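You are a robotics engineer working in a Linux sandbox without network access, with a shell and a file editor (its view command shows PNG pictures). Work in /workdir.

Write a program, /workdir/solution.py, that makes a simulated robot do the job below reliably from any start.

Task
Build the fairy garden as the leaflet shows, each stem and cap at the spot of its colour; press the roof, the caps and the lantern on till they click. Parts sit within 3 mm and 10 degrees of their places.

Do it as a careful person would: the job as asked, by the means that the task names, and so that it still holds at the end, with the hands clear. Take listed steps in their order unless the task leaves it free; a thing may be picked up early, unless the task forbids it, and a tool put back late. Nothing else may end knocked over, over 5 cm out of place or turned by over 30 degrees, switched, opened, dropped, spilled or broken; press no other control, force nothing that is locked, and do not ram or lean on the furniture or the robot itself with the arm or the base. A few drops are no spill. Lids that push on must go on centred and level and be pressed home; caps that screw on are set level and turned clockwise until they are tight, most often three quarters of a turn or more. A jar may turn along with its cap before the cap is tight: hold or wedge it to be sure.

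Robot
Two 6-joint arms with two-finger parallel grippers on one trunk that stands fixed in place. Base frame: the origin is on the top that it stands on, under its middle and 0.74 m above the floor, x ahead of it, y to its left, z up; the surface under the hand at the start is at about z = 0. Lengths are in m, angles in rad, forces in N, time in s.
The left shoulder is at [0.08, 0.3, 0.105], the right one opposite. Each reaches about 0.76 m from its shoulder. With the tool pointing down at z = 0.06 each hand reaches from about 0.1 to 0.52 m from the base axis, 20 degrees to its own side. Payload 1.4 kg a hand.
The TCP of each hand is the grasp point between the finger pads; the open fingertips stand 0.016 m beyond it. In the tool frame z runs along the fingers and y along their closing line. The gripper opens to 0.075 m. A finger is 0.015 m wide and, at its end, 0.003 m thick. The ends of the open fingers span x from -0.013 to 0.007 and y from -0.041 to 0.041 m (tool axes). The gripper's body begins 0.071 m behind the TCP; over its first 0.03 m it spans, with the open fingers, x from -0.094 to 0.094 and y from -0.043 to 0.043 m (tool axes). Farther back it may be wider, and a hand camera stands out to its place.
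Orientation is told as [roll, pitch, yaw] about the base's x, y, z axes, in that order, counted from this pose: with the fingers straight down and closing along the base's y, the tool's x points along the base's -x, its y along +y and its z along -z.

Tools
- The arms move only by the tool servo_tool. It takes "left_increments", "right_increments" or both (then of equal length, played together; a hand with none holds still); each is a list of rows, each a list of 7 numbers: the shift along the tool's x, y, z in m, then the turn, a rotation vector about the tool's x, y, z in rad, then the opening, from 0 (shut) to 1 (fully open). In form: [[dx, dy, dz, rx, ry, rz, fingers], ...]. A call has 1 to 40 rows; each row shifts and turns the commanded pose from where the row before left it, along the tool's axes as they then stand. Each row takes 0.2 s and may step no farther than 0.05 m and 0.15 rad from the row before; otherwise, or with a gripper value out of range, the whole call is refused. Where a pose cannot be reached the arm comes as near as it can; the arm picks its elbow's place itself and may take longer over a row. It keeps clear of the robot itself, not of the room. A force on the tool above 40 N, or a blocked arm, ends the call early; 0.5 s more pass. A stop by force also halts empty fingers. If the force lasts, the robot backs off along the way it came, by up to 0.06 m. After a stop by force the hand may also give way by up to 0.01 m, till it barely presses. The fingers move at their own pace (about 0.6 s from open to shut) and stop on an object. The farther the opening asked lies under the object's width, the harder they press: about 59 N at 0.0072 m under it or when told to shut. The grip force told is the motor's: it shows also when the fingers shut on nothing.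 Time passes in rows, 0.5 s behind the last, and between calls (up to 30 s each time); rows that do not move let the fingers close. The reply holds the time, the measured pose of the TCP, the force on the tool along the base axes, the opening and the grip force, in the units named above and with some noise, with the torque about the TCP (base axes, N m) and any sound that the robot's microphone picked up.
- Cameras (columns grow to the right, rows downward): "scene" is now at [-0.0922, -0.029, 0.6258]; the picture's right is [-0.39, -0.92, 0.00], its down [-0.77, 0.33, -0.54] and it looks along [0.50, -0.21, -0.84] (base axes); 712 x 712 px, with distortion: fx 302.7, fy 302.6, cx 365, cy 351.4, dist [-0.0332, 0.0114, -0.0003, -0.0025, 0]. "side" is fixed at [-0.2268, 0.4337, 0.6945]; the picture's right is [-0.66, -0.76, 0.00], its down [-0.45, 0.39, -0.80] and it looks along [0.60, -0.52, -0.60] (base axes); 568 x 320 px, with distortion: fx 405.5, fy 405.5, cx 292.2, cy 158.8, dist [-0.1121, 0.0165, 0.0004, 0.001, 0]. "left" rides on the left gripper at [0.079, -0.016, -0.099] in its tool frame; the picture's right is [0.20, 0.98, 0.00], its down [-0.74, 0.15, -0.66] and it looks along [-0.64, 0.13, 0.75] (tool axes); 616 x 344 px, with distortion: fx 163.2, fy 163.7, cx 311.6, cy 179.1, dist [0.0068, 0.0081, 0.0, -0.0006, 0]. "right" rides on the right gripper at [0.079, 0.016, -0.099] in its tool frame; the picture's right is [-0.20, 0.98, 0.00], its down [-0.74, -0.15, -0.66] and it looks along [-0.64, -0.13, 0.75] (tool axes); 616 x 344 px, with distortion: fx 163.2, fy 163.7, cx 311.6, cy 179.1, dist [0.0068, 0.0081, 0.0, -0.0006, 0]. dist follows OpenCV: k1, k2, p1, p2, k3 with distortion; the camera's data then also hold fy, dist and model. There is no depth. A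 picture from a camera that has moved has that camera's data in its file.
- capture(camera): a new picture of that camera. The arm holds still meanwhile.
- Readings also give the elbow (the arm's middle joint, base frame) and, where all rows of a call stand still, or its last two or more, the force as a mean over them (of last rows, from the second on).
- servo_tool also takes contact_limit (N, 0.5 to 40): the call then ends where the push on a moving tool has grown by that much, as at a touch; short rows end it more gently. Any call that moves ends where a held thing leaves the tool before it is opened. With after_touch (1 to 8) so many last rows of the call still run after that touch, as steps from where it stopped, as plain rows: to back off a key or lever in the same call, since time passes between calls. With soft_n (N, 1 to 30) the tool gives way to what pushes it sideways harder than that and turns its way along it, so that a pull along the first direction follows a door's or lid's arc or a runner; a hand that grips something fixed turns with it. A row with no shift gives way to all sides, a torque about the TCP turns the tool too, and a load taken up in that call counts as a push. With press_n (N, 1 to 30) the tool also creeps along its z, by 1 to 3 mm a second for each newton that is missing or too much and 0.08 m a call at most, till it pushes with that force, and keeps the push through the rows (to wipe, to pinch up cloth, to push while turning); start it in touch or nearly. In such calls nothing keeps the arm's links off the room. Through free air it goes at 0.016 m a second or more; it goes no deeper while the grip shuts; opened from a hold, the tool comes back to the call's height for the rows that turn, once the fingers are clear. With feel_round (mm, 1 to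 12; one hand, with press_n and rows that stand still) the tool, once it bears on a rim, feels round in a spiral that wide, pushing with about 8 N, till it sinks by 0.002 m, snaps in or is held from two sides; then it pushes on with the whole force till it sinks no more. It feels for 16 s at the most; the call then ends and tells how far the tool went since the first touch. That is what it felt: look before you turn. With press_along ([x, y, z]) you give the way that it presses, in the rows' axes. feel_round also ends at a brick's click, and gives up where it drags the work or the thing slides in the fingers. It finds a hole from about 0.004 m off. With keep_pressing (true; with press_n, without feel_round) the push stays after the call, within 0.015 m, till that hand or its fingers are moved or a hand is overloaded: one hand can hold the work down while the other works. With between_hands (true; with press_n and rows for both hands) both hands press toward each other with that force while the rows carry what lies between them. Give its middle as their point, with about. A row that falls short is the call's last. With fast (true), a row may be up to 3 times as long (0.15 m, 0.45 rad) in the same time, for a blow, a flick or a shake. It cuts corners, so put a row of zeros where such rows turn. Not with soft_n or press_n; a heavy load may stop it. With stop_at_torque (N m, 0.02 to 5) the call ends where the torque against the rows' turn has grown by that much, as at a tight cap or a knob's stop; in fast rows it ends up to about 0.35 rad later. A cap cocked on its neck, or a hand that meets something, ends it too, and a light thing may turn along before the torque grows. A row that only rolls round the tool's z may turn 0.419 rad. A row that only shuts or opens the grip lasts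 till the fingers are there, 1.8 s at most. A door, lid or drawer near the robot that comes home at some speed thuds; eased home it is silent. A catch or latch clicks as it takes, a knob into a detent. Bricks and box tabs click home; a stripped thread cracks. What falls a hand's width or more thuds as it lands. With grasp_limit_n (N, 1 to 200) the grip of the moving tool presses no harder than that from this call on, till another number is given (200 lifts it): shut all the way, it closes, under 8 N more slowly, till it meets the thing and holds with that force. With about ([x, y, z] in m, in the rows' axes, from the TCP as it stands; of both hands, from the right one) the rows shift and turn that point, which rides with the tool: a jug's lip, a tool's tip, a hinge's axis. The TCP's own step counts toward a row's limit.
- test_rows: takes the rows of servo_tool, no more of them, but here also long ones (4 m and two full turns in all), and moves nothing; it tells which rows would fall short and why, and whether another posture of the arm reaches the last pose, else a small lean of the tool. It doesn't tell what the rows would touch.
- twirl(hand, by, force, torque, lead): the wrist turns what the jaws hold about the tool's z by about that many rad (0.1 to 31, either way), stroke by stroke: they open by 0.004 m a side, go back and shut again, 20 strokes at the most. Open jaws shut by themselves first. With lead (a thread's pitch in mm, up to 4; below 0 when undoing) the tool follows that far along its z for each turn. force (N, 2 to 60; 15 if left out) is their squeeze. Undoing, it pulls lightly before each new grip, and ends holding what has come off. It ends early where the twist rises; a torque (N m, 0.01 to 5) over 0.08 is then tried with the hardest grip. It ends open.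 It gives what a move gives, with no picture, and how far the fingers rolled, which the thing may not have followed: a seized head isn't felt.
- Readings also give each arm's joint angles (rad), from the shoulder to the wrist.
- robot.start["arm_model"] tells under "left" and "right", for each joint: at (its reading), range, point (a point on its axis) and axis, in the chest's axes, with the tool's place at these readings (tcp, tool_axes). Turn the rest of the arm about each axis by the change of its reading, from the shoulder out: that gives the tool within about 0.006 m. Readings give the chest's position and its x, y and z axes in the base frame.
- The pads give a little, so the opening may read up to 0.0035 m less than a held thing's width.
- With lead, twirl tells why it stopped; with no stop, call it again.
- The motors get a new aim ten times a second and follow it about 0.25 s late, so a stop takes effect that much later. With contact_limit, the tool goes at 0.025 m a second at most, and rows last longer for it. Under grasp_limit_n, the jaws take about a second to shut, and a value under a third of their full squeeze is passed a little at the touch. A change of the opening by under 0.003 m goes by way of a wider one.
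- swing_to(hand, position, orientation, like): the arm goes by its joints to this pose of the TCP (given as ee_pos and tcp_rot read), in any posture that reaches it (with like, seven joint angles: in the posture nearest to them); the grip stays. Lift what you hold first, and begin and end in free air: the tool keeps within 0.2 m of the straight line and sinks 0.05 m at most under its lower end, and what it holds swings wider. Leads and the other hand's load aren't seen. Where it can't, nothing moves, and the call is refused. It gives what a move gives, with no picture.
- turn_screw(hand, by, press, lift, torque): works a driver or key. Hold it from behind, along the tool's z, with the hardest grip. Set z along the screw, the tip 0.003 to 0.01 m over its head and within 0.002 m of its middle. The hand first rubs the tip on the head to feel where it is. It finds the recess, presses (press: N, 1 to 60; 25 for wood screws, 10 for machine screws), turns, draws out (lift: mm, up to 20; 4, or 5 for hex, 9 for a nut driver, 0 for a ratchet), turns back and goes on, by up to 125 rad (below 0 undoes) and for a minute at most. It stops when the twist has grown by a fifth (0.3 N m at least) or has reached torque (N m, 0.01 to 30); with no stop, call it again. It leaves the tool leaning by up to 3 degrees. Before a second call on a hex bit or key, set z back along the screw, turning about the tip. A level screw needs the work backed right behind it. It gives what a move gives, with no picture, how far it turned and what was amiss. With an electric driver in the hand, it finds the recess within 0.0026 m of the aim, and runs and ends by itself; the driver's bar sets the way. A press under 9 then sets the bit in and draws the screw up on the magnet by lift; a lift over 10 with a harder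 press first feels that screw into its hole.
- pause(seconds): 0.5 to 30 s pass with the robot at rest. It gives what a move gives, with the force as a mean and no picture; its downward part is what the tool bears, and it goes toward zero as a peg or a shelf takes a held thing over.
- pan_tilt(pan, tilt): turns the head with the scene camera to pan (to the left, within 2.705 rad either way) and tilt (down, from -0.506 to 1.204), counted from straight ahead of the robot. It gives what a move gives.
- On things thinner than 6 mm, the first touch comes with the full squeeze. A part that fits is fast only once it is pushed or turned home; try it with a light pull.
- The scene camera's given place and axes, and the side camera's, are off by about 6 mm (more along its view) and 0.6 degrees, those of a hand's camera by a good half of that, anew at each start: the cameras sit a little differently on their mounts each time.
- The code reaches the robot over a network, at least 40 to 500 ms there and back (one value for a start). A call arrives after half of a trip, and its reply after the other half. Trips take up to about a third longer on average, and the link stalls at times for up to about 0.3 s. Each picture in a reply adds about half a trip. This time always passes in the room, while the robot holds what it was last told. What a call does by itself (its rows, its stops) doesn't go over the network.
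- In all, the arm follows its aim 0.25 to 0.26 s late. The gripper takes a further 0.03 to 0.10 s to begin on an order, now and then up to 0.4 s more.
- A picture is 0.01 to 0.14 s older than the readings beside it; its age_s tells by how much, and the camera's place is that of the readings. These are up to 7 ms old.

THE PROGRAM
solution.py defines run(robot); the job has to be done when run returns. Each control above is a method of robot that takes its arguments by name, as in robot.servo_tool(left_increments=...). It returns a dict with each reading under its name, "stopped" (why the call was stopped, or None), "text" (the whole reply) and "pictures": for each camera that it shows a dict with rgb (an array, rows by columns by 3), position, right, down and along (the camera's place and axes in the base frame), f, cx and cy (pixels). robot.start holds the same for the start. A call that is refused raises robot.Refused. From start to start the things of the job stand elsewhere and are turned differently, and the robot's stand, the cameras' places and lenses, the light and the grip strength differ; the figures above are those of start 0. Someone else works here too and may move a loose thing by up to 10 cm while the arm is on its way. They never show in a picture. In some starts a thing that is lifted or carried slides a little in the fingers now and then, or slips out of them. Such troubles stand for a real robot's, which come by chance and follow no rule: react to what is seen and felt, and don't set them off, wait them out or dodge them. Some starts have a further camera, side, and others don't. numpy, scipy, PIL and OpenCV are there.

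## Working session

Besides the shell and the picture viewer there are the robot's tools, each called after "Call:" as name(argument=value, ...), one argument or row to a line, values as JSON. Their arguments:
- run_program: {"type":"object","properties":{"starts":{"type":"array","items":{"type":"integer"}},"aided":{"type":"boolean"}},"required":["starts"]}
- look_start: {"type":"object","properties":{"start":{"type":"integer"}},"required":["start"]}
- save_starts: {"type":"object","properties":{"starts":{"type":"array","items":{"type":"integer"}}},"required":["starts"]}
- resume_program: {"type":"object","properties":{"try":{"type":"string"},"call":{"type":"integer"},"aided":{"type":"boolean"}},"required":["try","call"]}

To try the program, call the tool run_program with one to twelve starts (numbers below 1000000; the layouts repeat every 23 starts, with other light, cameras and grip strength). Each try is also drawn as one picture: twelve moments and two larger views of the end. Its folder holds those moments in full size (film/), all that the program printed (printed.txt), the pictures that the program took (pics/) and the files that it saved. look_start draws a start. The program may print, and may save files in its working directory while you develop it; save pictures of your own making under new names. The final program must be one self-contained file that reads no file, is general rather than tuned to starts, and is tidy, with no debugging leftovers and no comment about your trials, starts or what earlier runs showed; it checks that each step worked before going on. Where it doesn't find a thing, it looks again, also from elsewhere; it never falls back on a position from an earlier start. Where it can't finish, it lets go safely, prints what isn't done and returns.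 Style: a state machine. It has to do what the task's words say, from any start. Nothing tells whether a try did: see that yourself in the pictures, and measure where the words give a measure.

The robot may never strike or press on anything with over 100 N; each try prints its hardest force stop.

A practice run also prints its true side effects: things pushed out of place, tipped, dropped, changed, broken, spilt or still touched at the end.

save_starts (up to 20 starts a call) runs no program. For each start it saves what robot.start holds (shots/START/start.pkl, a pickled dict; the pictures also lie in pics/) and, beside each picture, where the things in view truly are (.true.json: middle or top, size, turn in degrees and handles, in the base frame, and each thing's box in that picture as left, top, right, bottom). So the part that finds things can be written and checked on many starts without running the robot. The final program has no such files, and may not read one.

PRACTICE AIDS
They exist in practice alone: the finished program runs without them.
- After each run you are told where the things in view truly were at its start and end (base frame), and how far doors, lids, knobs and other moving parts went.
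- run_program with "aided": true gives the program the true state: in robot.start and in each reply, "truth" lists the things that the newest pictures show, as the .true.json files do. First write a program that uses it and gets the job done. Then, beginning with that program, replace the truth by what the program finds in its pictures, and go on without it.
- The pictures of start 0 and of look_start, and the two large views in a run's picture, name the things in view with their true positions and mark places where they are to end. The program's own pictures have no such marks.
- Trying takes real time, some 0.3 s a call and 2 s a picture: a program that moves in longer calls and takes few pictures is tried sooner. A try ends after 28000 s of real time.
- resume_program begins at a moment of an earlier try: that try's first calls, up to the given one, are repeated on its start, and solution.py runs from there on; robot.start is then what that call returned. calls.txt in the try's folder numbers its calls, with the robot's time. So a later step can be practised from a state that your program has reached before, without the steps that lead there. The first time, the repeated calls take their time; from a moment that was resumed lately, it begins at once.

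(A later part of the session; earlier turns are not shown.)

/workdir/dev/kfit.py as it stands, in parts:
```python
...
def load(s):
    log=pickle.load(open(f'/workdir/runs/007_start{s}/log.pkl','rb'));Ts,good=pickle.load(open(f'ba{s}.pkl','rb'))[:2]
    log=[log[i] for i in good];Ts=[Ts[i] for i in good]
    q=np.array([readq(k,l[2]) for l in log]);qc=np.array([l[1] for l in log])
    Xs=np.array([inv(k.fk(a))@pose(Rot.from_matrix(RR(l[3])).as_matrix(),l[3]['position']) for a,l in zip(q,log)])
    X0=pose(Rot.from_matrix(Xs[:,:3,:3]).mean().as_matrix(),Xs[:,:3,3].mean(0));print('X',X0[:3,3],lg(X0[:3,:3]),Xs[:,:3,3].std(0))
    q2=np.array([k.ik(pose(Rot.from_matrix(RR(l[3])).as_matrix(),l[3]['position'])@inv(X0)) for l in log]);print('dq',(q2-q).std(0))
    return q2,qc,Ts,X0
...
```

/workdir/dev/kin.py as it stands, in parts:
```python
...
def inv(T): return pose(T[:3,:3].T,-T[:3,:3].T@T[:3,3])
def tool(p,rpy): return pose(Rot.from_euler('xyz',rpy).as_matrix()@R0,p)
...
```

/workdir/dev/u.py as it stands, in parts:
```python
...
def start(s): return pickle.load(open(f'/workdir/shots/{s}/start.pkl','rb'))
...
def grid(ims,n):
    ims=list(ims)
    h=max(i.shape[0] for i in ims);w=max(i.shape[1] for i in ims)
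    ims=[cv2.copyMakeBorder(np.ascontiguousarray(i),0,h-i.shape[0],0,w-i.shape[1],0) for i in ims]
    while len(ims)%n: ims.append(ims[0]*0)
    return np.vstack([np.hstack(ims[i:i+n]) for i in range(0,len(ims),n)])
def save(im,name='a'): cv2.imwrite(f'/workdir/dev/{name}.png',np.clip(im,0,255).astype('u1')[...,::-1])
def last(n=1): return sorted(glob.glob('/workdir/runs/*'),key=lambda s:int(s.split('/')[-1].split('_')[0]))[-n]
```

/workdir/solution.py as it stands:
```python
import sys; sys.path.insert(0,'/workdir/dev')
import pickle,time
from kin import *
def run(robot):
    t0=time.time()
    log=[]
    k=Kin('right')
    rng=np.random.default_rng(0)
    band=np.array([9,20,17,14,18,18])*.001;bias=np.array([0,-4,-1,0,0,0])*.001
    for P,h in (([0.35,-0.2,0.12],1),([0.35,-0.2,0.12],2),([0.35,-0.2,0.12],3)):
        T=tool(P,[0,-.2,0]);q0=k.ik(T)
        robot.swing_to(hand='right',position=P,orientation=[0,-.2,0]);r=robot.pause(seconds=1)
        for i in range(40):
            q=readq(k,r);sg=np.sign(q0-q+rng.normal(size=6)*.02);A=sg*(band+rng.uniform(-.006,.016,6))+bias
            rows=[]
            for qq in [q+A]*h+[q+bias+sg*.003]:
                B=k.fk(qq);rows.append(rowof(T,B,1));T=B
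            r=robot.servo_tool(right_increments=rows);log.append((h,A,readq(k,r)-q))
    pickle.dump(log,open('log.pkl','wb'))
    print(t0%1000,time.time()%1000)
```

Call:
run_program(
  starts=[0,19,4],
  aided=true,
)

```text
start 0: the program ran to its end; ended at 193 s after 126 calls; force stops 0; side effects: none; picture: runs/008_start0/film.png
truly, at the start (base frame, m): garden base middle [0.327, -0.189, 0.015], turned -78.0 degrees; electric tea light middle [0.139, -0.073, 0.017], turned -102.0 degrees; lower storey middle [0.286, 0.013, 0.023], turned -90.0 degrees; upper storey middle [0.38, 0.015, 0.019], turned -90.0 degrees; chimney pot middle [0.44, 0.014, 0.01], turned -62.0 degrees; cottage door middle [0.213, 0.12, 0.025], turned -99.0 degrees; picket fence middle [0.253, 0.113, 0.021], turned -99.0 degrees; picket fence middle [0.292, 0.107, 0.021], turned -99.0 degrees; picket fence middle [0.332, 0.101, 0.021], turned -99.0 degrees; tall stem middle [0.38, -0.407, 0.03], turned -107.0 degrees; medium stem middle [0.406, -0.474, 0.023], turned -66.0 degrees; short stem middle [0.419, -0.525, 0.016], turned -106.0 degrees; lamp post middle [0.428, -0.388, 0.033], turned -85.0 degrees; tree stump middle [0.489, -0.52, 0.01], turned -89.0 degrees; little bridge middle [0.151, -0.373, 0.016], turned -98.0 degrees; cottage roof middle [0.462, 0.111, 0.032], turned -76.0 degrees
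truly, at the end (base frame, m): garden base middle [0.327, -0.189, 0.015], turned -78.0 degrees; electric tea light middle [0.139, -0.073, 0.017], turned -102.0 degrees; lower storey middle [0.286, 0.013, 0.023], turned -90.0 degrees; upper storey middle [0.38, 0.015, 0.019], turned -90.0 degrees; chimney pot middle [0.44, 0.014, 0.01], turned -62.0 degrees; cottage door middle [0.213, 0.12, 0.025], turned -99.0 degrees; picket fence middle [0.253, 0.113, 0.021], turned -99.0 degrees; picket fence middle [0.292, 0.107, 0.021], turned -99.0 degrees; picket fence middle [0.332, 0.101, 0.021], turned -99.0 degrees; tall stem middle [0.38, -0.407, 0.03], turned -107.0 degrees; medium stem middle [0.406, -0.474, 0.023], turned -66.0 degrees; short stem middle [0.419, -0.525, 0.016], turned -106.0 degrees; lamp post middle [0.428, -0.388, 0.033], turned -85.0 degrees; tree stump middle [0.489, -0.52, 0.01], turned -89.0 degrees; little bridge middle [0.151, -0.373, 0.016], turned -98.0 degrees; cottage roof middle [0.462, 0.111, 0.032], turned -76.0 degrees
412.7085585594177 586.3188700675964

start 19: the program ran to its end; ended at 183 s after 126 calls; force stops 0; side effects: none; picture: runs/008_start19/film.png
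truly, at the start (base frame, m): garden base middle [0.331, -0.288, 0.015], turned -106.0 degrees; electric tea light middle [0.086, -0.152, 0.017], turned -90.0 degrees; lower storey middle [0.291, -0.085, 0.023], turned -90.0 degrees; upper storey middle [0.369, -0.084, 0.019], turned -91.0 degrees; chimney pot middle [0.492, -0.094, 0.01], turned -90.0 degrees; cottage door middle [0.224, -0.003, 0.025], turned -85.0 degrees; picket fence middle [0.264, 0.001, 0.021], turned -85.0 degrees; picket fence middle [0.303, 0.004, 0.021], turned -85.0 degrees; picket fence middle [0.343, 0.007, 0.021], turned -85.0 degrees; tall stem middle [0.391, -0.481, 0.03], turned -102.0 degrees; medium stem middle [0.392, -0.527, 0.023], turned -62.0 degrees; short stem middle [0.25, -0.484, 0.016], turned -129.0 degrees; lamp post middle [0.466, -0.485, 0.033], turned -67.0 degrees; tree stump middle [0.518, -0.607, 0.01], turned -93.0 degrees; little bridge middle [0.156, -0.477, 0.016], turned -72.0 degrees; cottage roof middle [0.432, 0.003, 0.032], turned -89.0 degrees
truly, at the end (base frame, m): garden base middle [0.331, -0.288, 0.015], turned -106.0 degrees; electric tea light middle [0.086, -0.152, 0.017], turned -90.0 degrees; lower storey middle [0.291, -0.085, 0.023], turned -90.0 degrees; upper storey middle [0.369, -0.084, 0.019], turned -91.0 degrees; chimney pot middle [0.492, -0.094, 0.01], turned -90.0 degrees; cottage door middle [0.224, -0.003, 0.025], turned -85.0 degrees; picket fence middle [0.264, 0.001, 0.021], turned -85.0 degrees; picket fence middle [0.303, 0.004, 0.021], turned -85.0 degrees; picket fence middle [0.343, 0.007, 0.021], turned -85.0 degrees; tall stem middle [0.391, -0.481, 0.03], turned -102.0 degrees; medium stem middle [0.392,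 -0.527, 0.023], turned -62.0 degrees; short stem middle [0.25, -0.484, 0.016], turned -129.0 degrees; lamp post middle [0.466, -0.485, 0.033], turned -67.0 degrees; tree stump middle [0.518, -0.607, 0.01], turned -93.0 degrees; little bridge middle [0.156, -0.477, 0.016], turned -72.0 degrees; cottage roof middle [0.432, 0.003, 0.032], turned -89.0 degrees
411.6309278011322 578.1450426578522

start 4: the program ran to its end; ended at 149 s after 126 calls; force stops 0; side effects: none; picture: runs/008_start4/film.png
truly, at the start (base frame, m): garden base middle [0.347, -0.288, 0.015], turned -91.0 degrees; electric tea light middle [0.101, -0.147, 0.017], turned -118.0 degrees; lower storey middle [0.31, -0.101, 0.023], turned -89.0 degrees; upper storey middle [0.4, -0.097, 0.019], turned -79.0 degrees; chimney pot middle [0.457, -0.077, 0.01], turned -92.0 degrees; cottage door middle [0.205, 0.01, 0.025], turned -94.0 degrees; picket fence middle [0.244, 0.007, 0.021], turned -94.0 degrees; picket fence middle [0.284, 0.004, 0.021], turned -94.0 degrees; picket fence middle [0.324, 0.001, 0.021], turned -94.0 degrees; tall stem middle [0.265, -0.485, 0.03], turned -53.0 degrees; medium stem middle [0.362, -0.527, 0.023], turned -108.0 degrees; short stem middle [0.315, -0.577, 0.016], turned -114.0 degrees; lamp post middle [0.448, -0.492, 0.033], turned -107.0 degrees; tree stump middle [0.572, -0.584, 0.01], turned -122.0 degrees; little bridge middle [0.172, -0.522, 0.016], turned -77.0 degrees; cottage roof middle [0.436, 0.023, 0.032], turned -79.0 degrees
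truly, at the end (base frame, m): garden base middle [0.347, -0.288, 0.015], turned -91.0 degrees; electric tea light middle [0.101, -0.147, 0.017], turned -118.0 degrees; lower storey middle [0.31, -0.101, 0.023], turned -89.0 degrees; upper storey middle [0.4, -0.097, 0.019], turned -79.0 degrees; chimney pot middle [0.457, -0.077, 0.01], turned -92.0 degrees; cottage door middle [0.205, 0.01, 0.025], turned -94.0 degrees; picket fence middle [0.244, 0.007, 0.021], turned -94.0 degrees; picket fence middle [0.284, 0.004, 0.021], turned -94.0 degrees; picket fence middle [0.324, 0.001, 0.021], turned -94.0 degrees; tall stem middle [0.265, -0.485, 0.03], turned -53.0 degrees; medium stem middle [0.362, -0.527, 0.023], turned -108.0 degrees; short stem middle [0.315, -0.577, 0.016], turned -114.0 degrees; lamp post middle [0.448, -0.492, 0.033], turned -107.0 degrees; tree stump middle [0.572, -0.584, 0.01], turned -122.0 degrees; little bridge middle [0.172, -0.522, 0.016], turned -77.0 degrees; cottage roof middle [0.436, 0.023, 0.032], turned -79.0 degrees
411.6357834339142 554.7733054161072
```

```bash
cd /workdir/dev && python3 -c "import matplotlib; print(matplotlib.__version__)"; python3 - <<'E'
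from u import *
ims=[]
for n in (3,2,1):
    print(last(n));log=pickle.load(open(last(n)+'/log.pkl','rb'))
    for j in range(6):
        im=np.full((280,280,3),255,'u1')
        for v in range(-40,41,10): cv2.line(im,(140+int(v*3.3),0),(140+int(v*3.3),280),(215,)*3 if v else (0,0,0));cv2.line(im,(0,140-v*3),(280,140-v*3),(215,)*3 if v else (0,0,0))
        for h,A,d in log: cv2.circle(im,(int(140+A[j]*3300),int(140-d[j]*6000)),2,[(255,0,0),(0,160,0),(0,0,255)][h-1],-1)
        ims.append(im)
save(grid(ims,6))
E
```

```text
/workdir/runs/008_start0
/workdir/runs/008_start19
/workdir/runs/008_start4Traceback (most recent call last):
  File "<string>", line 1, in <module>
    import matplotlib; print(matplotlib.__version__)
    ^^^^^^^^^^^^^^^^^
ModuleNotFoundError: No module named 'matplotlib'
```

View /workdir/dev/a.png

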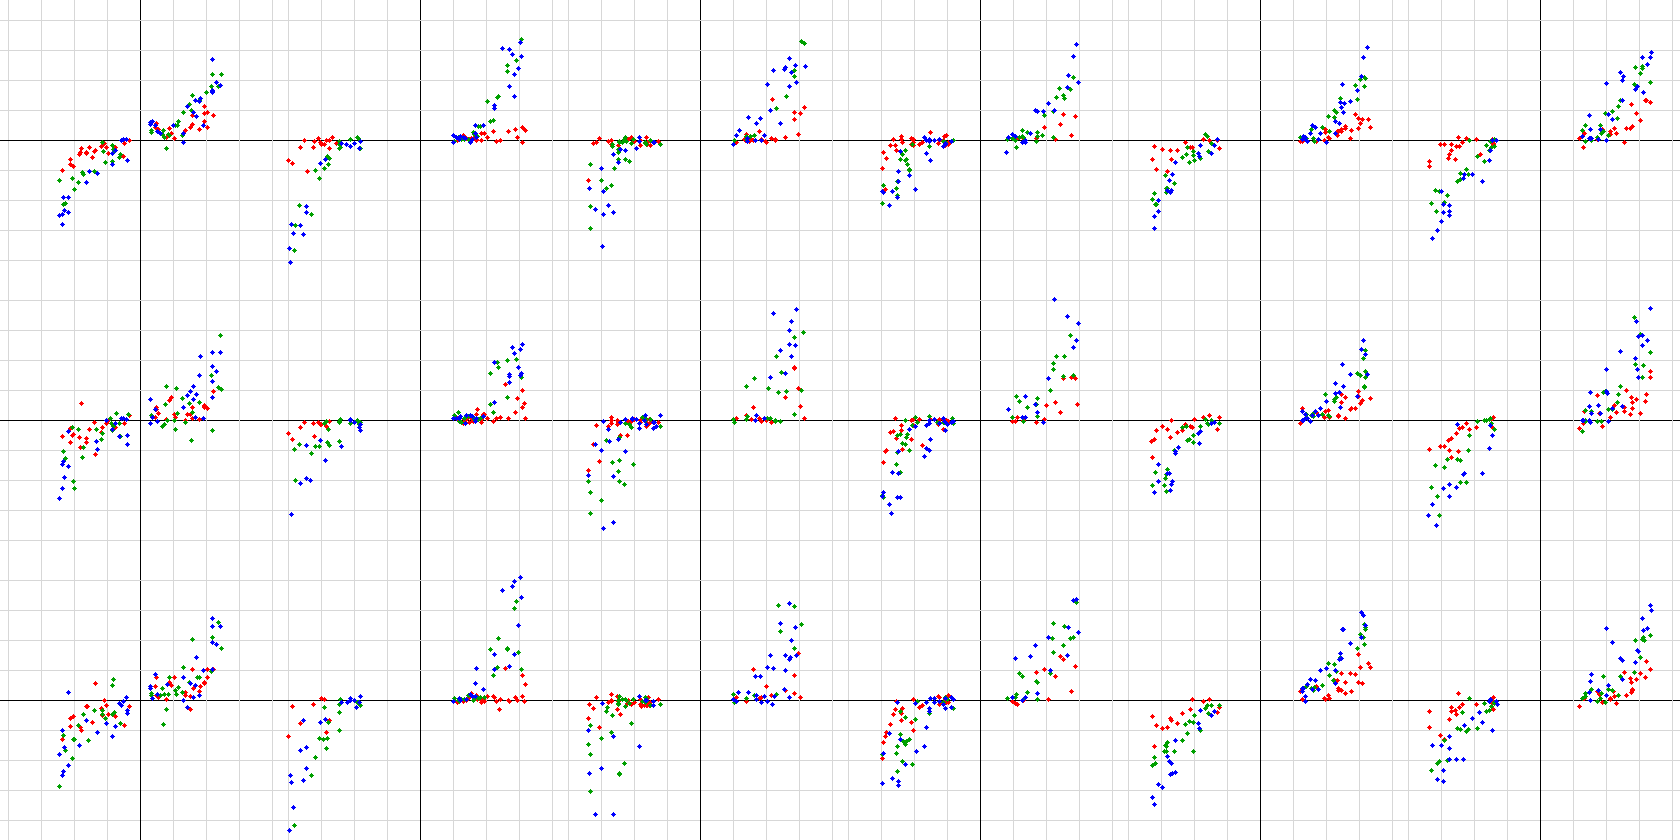

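```bash
cd /workdir
mkdir -p src && cat > src/00_head.py <<'E'
"""Builds the fairy garden with two soft arms, guided by the hand cameras.

Poses are 4 x 4 matrices in metres. The kit's tables are in millimetres.
"""
import cv2
import numpy as np
from scipy import ndimage
from scipy.optimize import least_squares
from scipy.spatial.transform import Rotation

MM = 0.001
UP = np.array([0.0, 0.0, 1.0])
TOOL_DOWN = np.diag([-1.0, 1.0, -1.0])


# ---------------------------------------------------------------- geometry

def rot(vector):
    return cv2.Rodrigues(np.asarray(vector, float))[0]


def rotvec(matrix):
    return Rotation.from_matrix(matrix).as_rotvec()


def pose(rotation=None, place=(0.0, 0.0, 0.0)):
    T = np.eye(4)
    if rotation is not None:
        T[:3, :3] = rotation
    T[:3, 3] = place
    return T


def shift(x=0.0, y=0.0, z=0.0):
    return pose(None, (x, y, z))


def flat(x, y, yaw, z=0.0):
    return pose(rot(UP * yaw), (x, y, z))


def step(six):
    """The pose made of a shift and a rotation vector."""
    return pose(rot(six[3:]), six[:3])


def inverse(T):
    return pose(T[:3, :3].T, -T[:3, :3].T @ T[:3, 3])


def between(A, B):
    """Shift and rotation vector that lead from A to B, in A's axes."""
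    D = inverse(A) @ B
    return np.r_[D[:3, 3], rotvec(D[:3, :3])]


def apply(T, points):
    return np.asarray(points) @ T[:3, :3].T + T[:3, 3]


def yaw_of(T):
    return np.arctan2(T[1, 0] - T[0, 1], T[0, 0] + T[1, 1])


def tilt_of(T):
    return np.arccos(np.clip(T[2, 2], -1, 1))


def wrap(angle, period=2 * np.pi):
    return (angle + period / 2) % period - period / 2


def norm(vectors):
    return np.linalg.norm(vectors, axis=-1)


def unit(vectors):
    return vectors / (norm(vectors)[..., None] + 1e-12)


def circle(count, start=0.0):
    angles = start + np.arange(count) * 2 * np.pi / count
    return np.c_[np.cos(angles), np.sin(angles)]


def tool_pose(place, roll=0.0, pitch=0.0, yaw=0.0):
    return pose(rot(UP * yaw) @ rot([0, pitch, 0]) @ rot([roll, 0, 0]) @ TOOL_DOWN, place)


E
cat > src/20_chain.py <<'E'
# ---------------------------------------------------------------- arm kinematics

class Chain:
    """The links of one arm as the motors read them, and how the real arm departs from that."""

    ZERO = np.array([0, 0, np.pi / 2, 0, np.pi / 2, 0])
    # Expected size of each error: foot shift and tilt, joint zeros, sag, play, camera mount.
    SPREAD = np.r_[[0.005] * 3, [0.02] * 2, 0.01, 0.015, 0.015, [0.03] * 3,
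                   0.002, 0.002, 0.008, 0.008, [0.001] * 6, [0.005] * 3, [0.01] * 3]
    USUAL = np.r_[np.zeros(15), [0.0013] * 6, np.zeros(6)]

    def __init__(self, side, ranges):
        self.sign = sign = 1 if side == "right" else -1
        y = -0.3 * sign
        self.points = np.array([[0.06, y, 0.064], [0.08, y, 0.105], [0.08, y, 0.369],
                                [0.325, y, 0.429], [0.399, y, 0.429], [0.399, y, 0.429]])
        self.axes = np.array([[0, 0, sign], [0, 1, 0], [0, 1, 0], [0, 1, 0],
                              [0, 0, -sign], [sign, 0, 0]], float)
        self.tool = pose(np.array([[0, 0, 1], [0, 1, 0], [-1, 0, 0]]), [0.5652, y, 0.385])
        self.foot = self.points[0] * [1, 1, 0]
        self.low, self.high = np.delete(np.array(ranges), 2, axis=0).T
        self.skews = [np.cross(np.eye(3), axis) for axis in self.axes]
        self.errors = self.USUAL.copy()
        self.mount = np.eye(4)

    def links(self, q):
        """How each link has moved from the zero posture; q may hold many postures."""
        q = np.asarray(q) - self.ZERO
        T, links = np.eye(4), []
        for i, (K, point) in enumerate(zip(self.skews, self.points)):
            angle = q[..., i, None, None]
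            R = np.eye(3) + np.sin(angle) * K + (1 - np.cos(angle)) * (K @ K)
            joint = np.zeros(q.shape[:-1] + (4, 4))
            joint[..., :3, :3], joint[..., :3, 3], joint[..., 3, 3] = R, point - R @ point, 1
            T = T @ joint
            links.append(T)
        return links

    def forward(self, q):
        return self.links(q)[-1] @ self.tool

    def joints(self, q):
        """Place and axis of each joint, and the tool's pose."""
        links = self.links(q)
        places = np.stack([T[..., :3, :3] @ p + T[..., :3, 3] for T, p in zip(links, self.points)], -2)
        axes = np.stack([T[..., :3, :3] @ a for T, a in zip(links, self.axes)], -2)
        return places, axes, links[-1] @ self.tool

    def jacobian(self, q, point=(0.0, 0.0, 0.0)):
        """Motion of a point of the tool, and the tool's turn, for each joint (base axes)."""
        places, axes, T = self.joints(q)
        return np.vstack([np.cross(axes, apply(T, point) - places).T, axes.T])

    def backward(self, T):
        """Joint angles for a pose as read, or None beyond the arm's length."""
        R = T[:3, :3]
        wrist = T[:3, 3] - R @ [0.044, 0, 0.1662] - self.foot
        swing = np.arctan2(wrist[1], wrist[0])
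        R = rot(-swing * UP) @ R
        pitch, aside = np.arctan2(-R[2, 2], R[0, 2]), np.arcsin(np.clip(R[1, 2], -1, 1))
        out = np.hypot(wrist[0], wrist[1]) - 0.02 - 0.074 * np.cos(pitch)
        up = wrist[2] - 0.105 + 0.074 * np.sin(pitch)
        upper, fore = 0.264, np.hypot(0.245, 0.06)
        cosine = (out ** 2 + up ** 2 - upper ** 2 - fore ** 2) / (2 * upper * fore)
        if abs(cosine) > 0.995:
            return None
        bend = np.arccos(cosine)
        shoulder = np.arctan2(out, up) - np.arctan2(fore * np.sin(bend), upper + fore * cosine)
        elbow = bend + np.arctan2(0.06, 0.245)
        rest = (rot([0, pitch, 0]) @ rot(aside * UP)).T @ R @ self.tool[:3, :3].T
        return np.array([self.sign * swing, shoulder, elbow, pitch - shoulder - elbow + np.pi / 2,
                         np.pi / 2 - self.sign * aside, self.sign * np.arctan2(rest[2, 1], rest[1, 1])])

    def margin(self, q):
        """Angle left to the nearest joint stop."""
        return min((q - self.low).min(), (self.high - q).min())

    def camera(self, q, lag=0.0, errors=None):
        """True pose of the hand camera; lag (-1 to 1) tells which way each joint last moved."""
        e = self.errors if errors is None else errors
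        places, axes, T = self.joints(q)
        weight = (places[..., 4, :] + 0.3 * (T[..., :3, 3] - places[..., 4, :]))[..., None, :] - places
        torque = 15 * (axes[..., 1] * weight[..., 0] - axes[..., 0] * weight[..., 1])
        true = q + e[5:11] + np.r_[0, e[11:15], 0] * torque - e[15:21] * lag
        stand = shift(*self.foot) @ step(np.r_[e[:5], 0]) @ shift(*-self.foot)
        return stand @ self.forward(true) @ self.mount @ step(e[21:27])

    def calibrate(self, sightings, board):
        """Fits the errors to sightings (q, lag, camera in the board's frame, spell).

        The board lies still within a spell; in the last one it lies near `board`.
        """
        q, lag, seen, spell = (np.array(column) for column in zip(*sightings))
        _, spell = np.unique(spell, return_inverse=True)
        back = np.linalg.inv(seen)
        share = np.eye(spell.max() + 1)[spell]
        share = share @ (share / share.sum(0)).T

        def misfit(scaled):
            cameras = self.camera(q, lag, self.USUAL + scaled * self.SPREAD)
            boards = inverse(board) @ cameras @ back
            turn = rotvec(boards[:, :3, :3])
            mean_turn = share @ turn * UP
            slide = apply(inverse(board), cameras[:, :3, 3]) - Rotation.from_rotvec(mean_turn).apply(seen[:, :3, 3])
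            mean_slide = share @ slide * [1, 1, 0]
            gaps = np.c_[(slide - mean_slide) / 0.0005, (turn - mean_turn) / 0.0025]
            gaps /= np.sqrt(np.sqrt(1 + (gaps ** 2).mean(1, keepdims=True) / 2))
            return np.r_[gaps.ravel(), scaled, np.tanh(mean_slide[-1, :2] / 0.016) * 2]

        fit = least_squares(misfit, (self.errors - self.USUAL) / self.SPREAD, max_nfev=12)
        self.errors = self.USUAL + fit.x * self.SPREAD
        return np.sqrt((fit.fun[:6 * len(q)].reshape(-1, 6) ** 2).mean(1))


E
cat > src/30_view.py <<'E'
# ---------------------------------------------------------------- pictures

class View:
    """A picture with its lens and the pose of its camera in the base frame."""

    def __init__(self, picture, balance=1.0):
        self.rgb = np.asarray(picture["rgb"], np.float32) * np.float32(balance)
        self.focal = np.array([picture["f"], picture.get("fy", picture["f"])])
        self.centre = np.array([picture["cx"], picture["cy"]])
        self.dist = np.array(picture.get("dist", np.zeros(5)), float)
        axes = np.array([picture["right"], picture["down"], picture["along"]]).T
        self.told = pose(Rotation.from_matrix(axes).as_matrix(), picture["position"])
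        self.pose = self.told
        self.size = np.array(self.rgb.shape[1::-1])
        self.free = np.ones(self.rgb.shape[:2], np.float32)

    def pixels(self, points):
        """Pixels of points given in the camera's frame."""
        depth = np.maximum(points[..., 2], 1e-3)
        x, y = points[..., 0] / depth, points[..., 1] / depth
        k1, k2, p1, p2, k3 = self.dist
        r2 = np.minimum(x * x + y * y, 6.0)
        x, y = np.clip(x, -8, 8), np.clip(y, -8, 8)
        radial = 1 + r2 * (k1 + r2 * (k2 + r2 * k3))
        return np.stack([x * radial + 2 * p1 * x * y + p2 * (r2 + 2 * x * x),
                         y * radial + p1 * (r2 + 2 * y * y) + 2 * p2 * x * y], -1) * self.focal + self.centre

    def project(self, points):
        return self.pixels(apply(inverse(self.pose), points))

    def rays(self, pixels):
        """Directions, in the camera's frame and with unit depth, in which pixels look."""
        pixels = np.asarray(pixels, float)
        rays = np.concatenate([(pixels - self.centre) / self.focal, np.ones(pixels.shape[:-1] + (1,))], -1)
        for _ in range(12):
            rays[..., :2] += 0.7 * (pixels - self.pixels(rays)) / self.focal
        return rays

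    def inside(self, pixels, border=0):
        return ((pixels >= border) & (pixels <= self.size - 1 - border)).all(-1)


def sample(image, pixels, border=cv2.BORDER_CONSTANT):
    pixels = np.asarray(pixels, np.float32)
    values = cv2.remap(image, pixels.reshape(len(pixels), -1, 2), None, cv2.INTER_LINEAR, borderMode=border)
    return values.reshape(pixels.shape[:-1] + image.shape[2:])


def blur(image, sigma):
    return cv2.GaussianBlur(image, (0, 0), sigma)


def motion(view, points, origin, axes):
    """Pixel motion of camera-frame points for a shift along, and a turn about, each of the axes."""
    pixels = view.pixels(points)
    lens = np.stack([(view.pixels(points + d * 1e-5) - pixels) / 1e-5 for d in np.eye(3)], -1)
    turns = np.stack([np.cross(axis, points - origin) for axis in axes.T], -1)
    return np.concatenate([lens @ axes, lens @ turns], -1)


def fit_edges(view, T, edges, spread, reaches, free):
    """Moves a model (pose T in the camera's frame) onto the colour steps along its edges.

    edges: points, directions across them, and the colour mix that rises across each.
    Returns the pose, its covariance, and the numbers of matched and of visible points.
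    """
    first = T
    prior = np.linalg.inv(spread)
    result = T, spread, 0, 0
    for reach in reaches:
        points = apply(T, edges[0])
        pixels = view.pixels(points)
        along = view.pixels(points + edges[1] @ T[:3, :3].T * 1e-4) - pixels
        across = unit(along[:, ::-1] * [-1, 1])
        offsets = np.arange(-reach - 2.5, reach + 2.6, 0.5)
        lines = pixels[:, None] + across[:, None] * offsets[:, None]
        shown = (points[:, 2] > 0.02) & (sample(free, lines).min(1) > 0.99)
        if shown.sum() < 12:
            return T, spread, 0, shown.sum()
        points, across = points[shown], across[shown]
        profile = np.einsum("nkc,nc->nk", sample(view.rgb, lines[shown]), edges[2][shown])
        slope = ndimage.gaussian_filter1d(profile, 1.6, axis=1, order=1, mode="nearest")[:, 3:-3]
        best = slope[:, 1:-1].argmax(1) + 1
        left, peak, right = (slope[np.arange(len(best)), best + k] for k in (-1, 0, 1))
        gap = offsets[3:][best] + 0.25 * (left - right) / np.minimum(left + right - 2 * peak, -1e-6)
        trust = (peak >= np.maximum(left, right)) * np.clip((peak - 0.8) / 2.0, 0, 1)
        gap = np.where(trust > 0, gap, 0)
        J = np.einsum("nc,nck->nk", across, motion(view, points, T[:3, 3], T[:3, :3]))
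        drift, change = between(first, T), np.zeros(6)
        for scale in np.geomspace(reach / 1.5, max(0.3, reach / 8), 8):
            weight = trust / (1 + ((gap - J @ change) / scale) ** 2) ** 2 / 0.5 ** 2
            information = J.T @ (J * weight[:, None]) + prior
            change = np.linalg.solve(information, J.T @ (weight * gap) - prior @ drift)
        T = T @ step(change)
        matched = (trust > 0.2) & (abs(gap - J @ change) < 0.7)
        result = T, np.linalg.inv(information), matched.sum(), shown.sum()
    return result


E
cat > src/10_board.py <<'E'
# ---------------------------------------------------------------- the garden base

LAWN = 20.0
BOARD_HALF = np.array([139.55, 89.55])
SPOTS = {"black": (-118, -30), "purple": (52, 56), "yellow": (112, 52), "blue": (108, -6), "brown": (114, -60)}
STONES = [(-75, -20), (-64, -34), (-46, -36), (-29, -33), (52, -34), (67, -28), (79, -15)]
COTTAGE = (-75, 36)
DOOR_SLOT = (-75, 1.5)
FENCE_SLOTS = [(-102, -74), (-46, -74), (62, -74)]
BRIDGE_SLOTS = [(-11, -32), (35, -32)]
GREEN = np.array([-0.5, 1.0, -0.5])


def board_outlines():
    """Anticlockwise outlines on the lawn, each with the colour mix that rises outwards."""
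    def box(centre, half):
        return centre + np.array([(-1, -1), (1, -1), (1, 1), (-1, 1)]) * half

    y = np.linspace(-BOARD_HALF[1], BOARD_HALF[1], 40)
    x = 12.1 + 7 * np.cos((y - 9.8) / 26.56)
    outlines = [(box(0, BOARD_HALF), -GREEN), (np.r_[np.c_[x + 13.6, y], np.c_[x - 13.6, y][::-1]], GREEN)]
    outlines += [(centre + 13.55 * circle(24), np.array([-0.7, 0.7, 0]) if colour == "yellow" else GREEN)
                 for colour, centre in SPOTS.items()]
    outlines += [(centre + circle(14) * [7.95, 6.4], GREEN) for centre in STONES]
    outlines += [(box(DOOR_SLOT, (12.6, 3.1)), GREEN)]
    outlines += [(box(centre, (22.6, 3.1)), GREEN) for centre in FENCE_SLOTS]
    outlines += [(box(centre, (5.6, 10.6)), GREEN) for centre in BRIDGE_SLOTS]
    return outlines


def board_edges():
    points, directions, mixes = [], [], []
    for outline, mix in board_outlines():
        for a, b in zip(outline, np.roll(outline, -1, axis=0)):
            count = max(1, int(norm(b - a) / 4))
            for share in (np.arange(count) + 0.5) / count:
                point = a + share * (b - a)
                if abs(point[1]) < 89 or not -12 < point[0] < 23:
                    points.append([*point, LAWN])
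                    directions.append([*unit(b - a), 0])
                    mixes.append(mix)
    return np.array(points) * MM, np.array(directions), np.array(mixes)


BOARD_EDGES = board_edges()


E
cat > build.sh <<'E'
#!/bin/bash
# ./build.sh            -> final solution.py ;  ./build.sh tail.py -> with a development tail
cd /workdir; cat src/*.py > dev/sol.py; cp dev/sol.py solution.py
for t in "$@"; do echo >> solution.py; cat dev/$t >> solution.py; done
E
chmod +x build.sh; ./build.sh; cd dev; cat > t_reg.py <<'E'
from u import *
import time
from sol import *
for s,B0 in((0,(.327,-.189,-78)),(3,(.307,-.083,-83))):
    log=pickle.load(open(f'/workdir/runs/007_start{s}/log.pkl','rb'));Ts=pickle.load(open(f'ba{s}.pkl','rb'))[0]
    E=[];rng=np.random.default_rng(0);t=time.time();S=[]
    for l,T in zip(log,Ts):
        T=T.copy();T[:3,3]=(T[:3,3]-[-.00012,0,.02])/1.0065+[0,0,.02];T=flat(0,0,-.0007)@T
        v=View(l[3]);T0=T@step(rng.normal(size=6)*np.r_[[.001]*3,[.005]*3])
        B,C,n,m=fit_edges(v,inverse(T0),BOARD_EDGES,np.diag(np.r_[[.01]*3,[.05]*3]**2),(5,2,2),v.free)
        A=inverse(B);tip=np.array([0,0,.13])
        E.append(np.r_[(apply(A,tip)-apply(T,tip))*1000,rotvec(A[:3,:3]@T[:3,:3].T)*1000,n,m,between(T,A)[3:]*1000])
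    print(np.mean(E,0).round(2),np.std(E,0).round(2),(time.time()-t)/len(E),sep='\n')
E
python3 t_reg.py
```

```text
[ -0.16  -0.15   0.01   2.32  -1.91  -0.08 390.   415.38  -2.7   -0.64  -0.83]
[  0.18   0.18   0.26   1.84   1.14   0.56 100.99 121.09   1.64   1.33   1.06]
0.005061785380045573
[ -0.16  -0.2    0.13   2.89  -1.85  -0.03 368.16 394.2   -3.38  -0.64  -0.94]
[  0.19   0.22   0.28   2.43   1.39   0.6  102.7  125.24   2.01   1.44   1.07]
0.004817068576812744
```

```bash
cd /workdir/dev; cat > t_reg.py <<'E'
from u import *
import time,sol
from sol import *
for gam,half in((1,139.55),(1.6,139.8),(2.2,140)):
  sol.BOARD_HALF=np.array([half,half-50]);ED=board_edges()
  for s,B0 in((0,(.327,-.189,-78)),(3,(.307,-.083,-83))):
    log=pickle.load(open(f'/workdir/runs/007_start{s}/log.pkl','rb'));Ts=pickle.load(open(f'ba{s}.pkl','rb'))[0]
    E=[];rng=np.random.default_rng(0);t=time.time();S=[]
    for l,T in zip(log,Ts):
        T=T.copy();T[:3,3]=(T[:3,3]-[-.00012,0,.02])/1.0065+[0,0,.02];T=flat(0,0,-.0007)@T
        v=View(l[3]);v.rgb=(v.rgb/110)**gam*110;T0=T@step(rng.normal(size=6)*np.r_[[.001]*3,[.005]*3])
        B,C,n,m=fit_edges(v,inverse(T0),ED,np.diag(np.r_[[.01]*3,[.05]*3]**2),(5,2,2),v.free)
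        A=inverse(B);tip=np.array([0,0,.13])
        E.append(np.r_[(apply(A,tip)-apply(T,tip))*1000,rotvec(A[:3,:3]@T[:3,:3].T)*1000,n,m,between(T,A)[3:]*1000])
    print(gam,np.mean(E,0).round(2),np.std(E,0).round(2)[:6])
E
python3 t_reg.py
```

```text
1 [ -0.16  -0.15   0.01   2.32  -1.91  -0.08 390.   415.38  -2.7   -0.64  -0.83] [0.18 0.18 0.26 1.84 1.14 0.56]
1 [ -0.16  -0.2    0.13   2.89  -1.85  -0.03 368.16 394.2   -3.38  -0.64  -0.94] [0.19 0.22 0.28 2.43 1.39 0.6 ]
1.6 [ -0.05   0.08   0.05   0.12  -1.01  -0.41 386.4  415.2   -0.17  -1.02  -0.65] [0.18 0.16 0.24 1.64 1.41 0.59]
1.6 [ -0.12   0.01   0.17   0.66  -1.58  -0.41 368.43 394.    -0.59  -1.1   -0.81] [0.18 0.17 0.29 1.96 1.29 0.75]
2.2 [  0.14   0.61  -0.13  -4.88   0.24  -0.72 350.07 416.44   5.27  -1.84  -0.86] [0.39 0.52 0.39 4.14 3.47 0.95]
2.2 [ -0.07   0.39   0.01  -3.33  -1.77  -0.68 340.55 395.02   4.02  -1.69  -0.89] [0.34 0.42 0.43 4.26 3.21 1.23]
```

```bash
cd /workdir/dev; cat > t_psf.py <<'E'
from u import *
from scipy.optimize import least_squares
from scipy.special import erf
for s in (0,1,4,9,13,19,2,11):
    im=start(s)['pictures']['right']['rgb'][::-1,::-1].astype(float)
    g=im.mean(2)
    # outer edge of the right-hand finger in the turned picture
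    ys=np.arange(78,100);xs=np.array([400+np.argmax(np.diff(cv2.GaussianBlur(g,(0,0),1)[y,400:470])) for y in ys]);a,b=np.polyfit(ys,xs,1)
    Y,X=np.mgrid[78:100,390:480];m=abs(X-a*Y-b-.5)<7;X,Y,V=X[m],Y[m],g[78:100,390:480][m]
    def f(x):
        d=(X-x[0]*Y-x[1])/np.hypot(1,x[0]);al=.5+.5*erf(d/x[2]/2**.5);return ((1-al)*x[3]**x[5]+al*x[4]**x[5])**(1/x[5])-V
    r=least_squares(f,[a,b+.5,1,V.min(),V.max(),1.5]);n=(im-cv2.GaussianBlur(im,(0,0),3))[20:60,500:580].reshape(-1,3)
    print(s,r.x[2:].round(2),r.fun.std().round(2),'noise',n.std(0).round(1),np.corrcoef(n.T)[0].round(2))
ims=[cv2.resize(start(s)['pictures']['right']['rgb'][::-1,::-1][y:y+110,x:x+150],None,fx=6,fy=6,interpolation=cv2.INTER_NEAREST) for s,x,y in((0,340,135),(5,350,150))]
save(grid(ims,2)*1.3)
E
python3 t_psf.py
```

```text
0 [  0.36  47.62 132.35   1.96] 3.52 noise [1.3 1.2 1.3] [1.   0.78 0.77]
1 [  1.01  44.45 116.13   3.03] 1.52 noise [1.6 1.7 1.6] [1.   0.79 0.78]
4 [  0.91  49.64 128.07   3.73] 2.4 noise [2.4 2.4 2.4] [1.   0.78 0.8 ]
9 [  8.05   0.   159.89   0.92] 15.46 noise [1.2 1.2 1.2] [1.   0.77 0.76]
13 [  0.76  52.99 140.73   5.75] 6.97 noise [11.3 12.  11.8] [1.   0.97 0.89]
19 [  0.41  53.89 132.57  -2.09] 9.17 noise [2.1 2.1 2.1] [1.   0.8  0.79]
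2 [  0.56  51.11 139.22   1.31] 3.15 noise [1. 1. 1.] [1.   0.73 0.72]
11 [  0.63  58.68 145.66   2.96] 1.6 noise [1. 1. 1.] [1.   0.73 0.73]/workdir/dev/t_psf.py:11: RuntimeWarning: invalid value encountered in scalar power
  d=(X-x[0]*Y-x[1])/np.hypot(1,x[0]);al=.5+.5*erf(d/x[2]/2**.5);return ((1-al)*x[3]**x[5]+al*x[4]**x[5])**(1/x[5])-V
```

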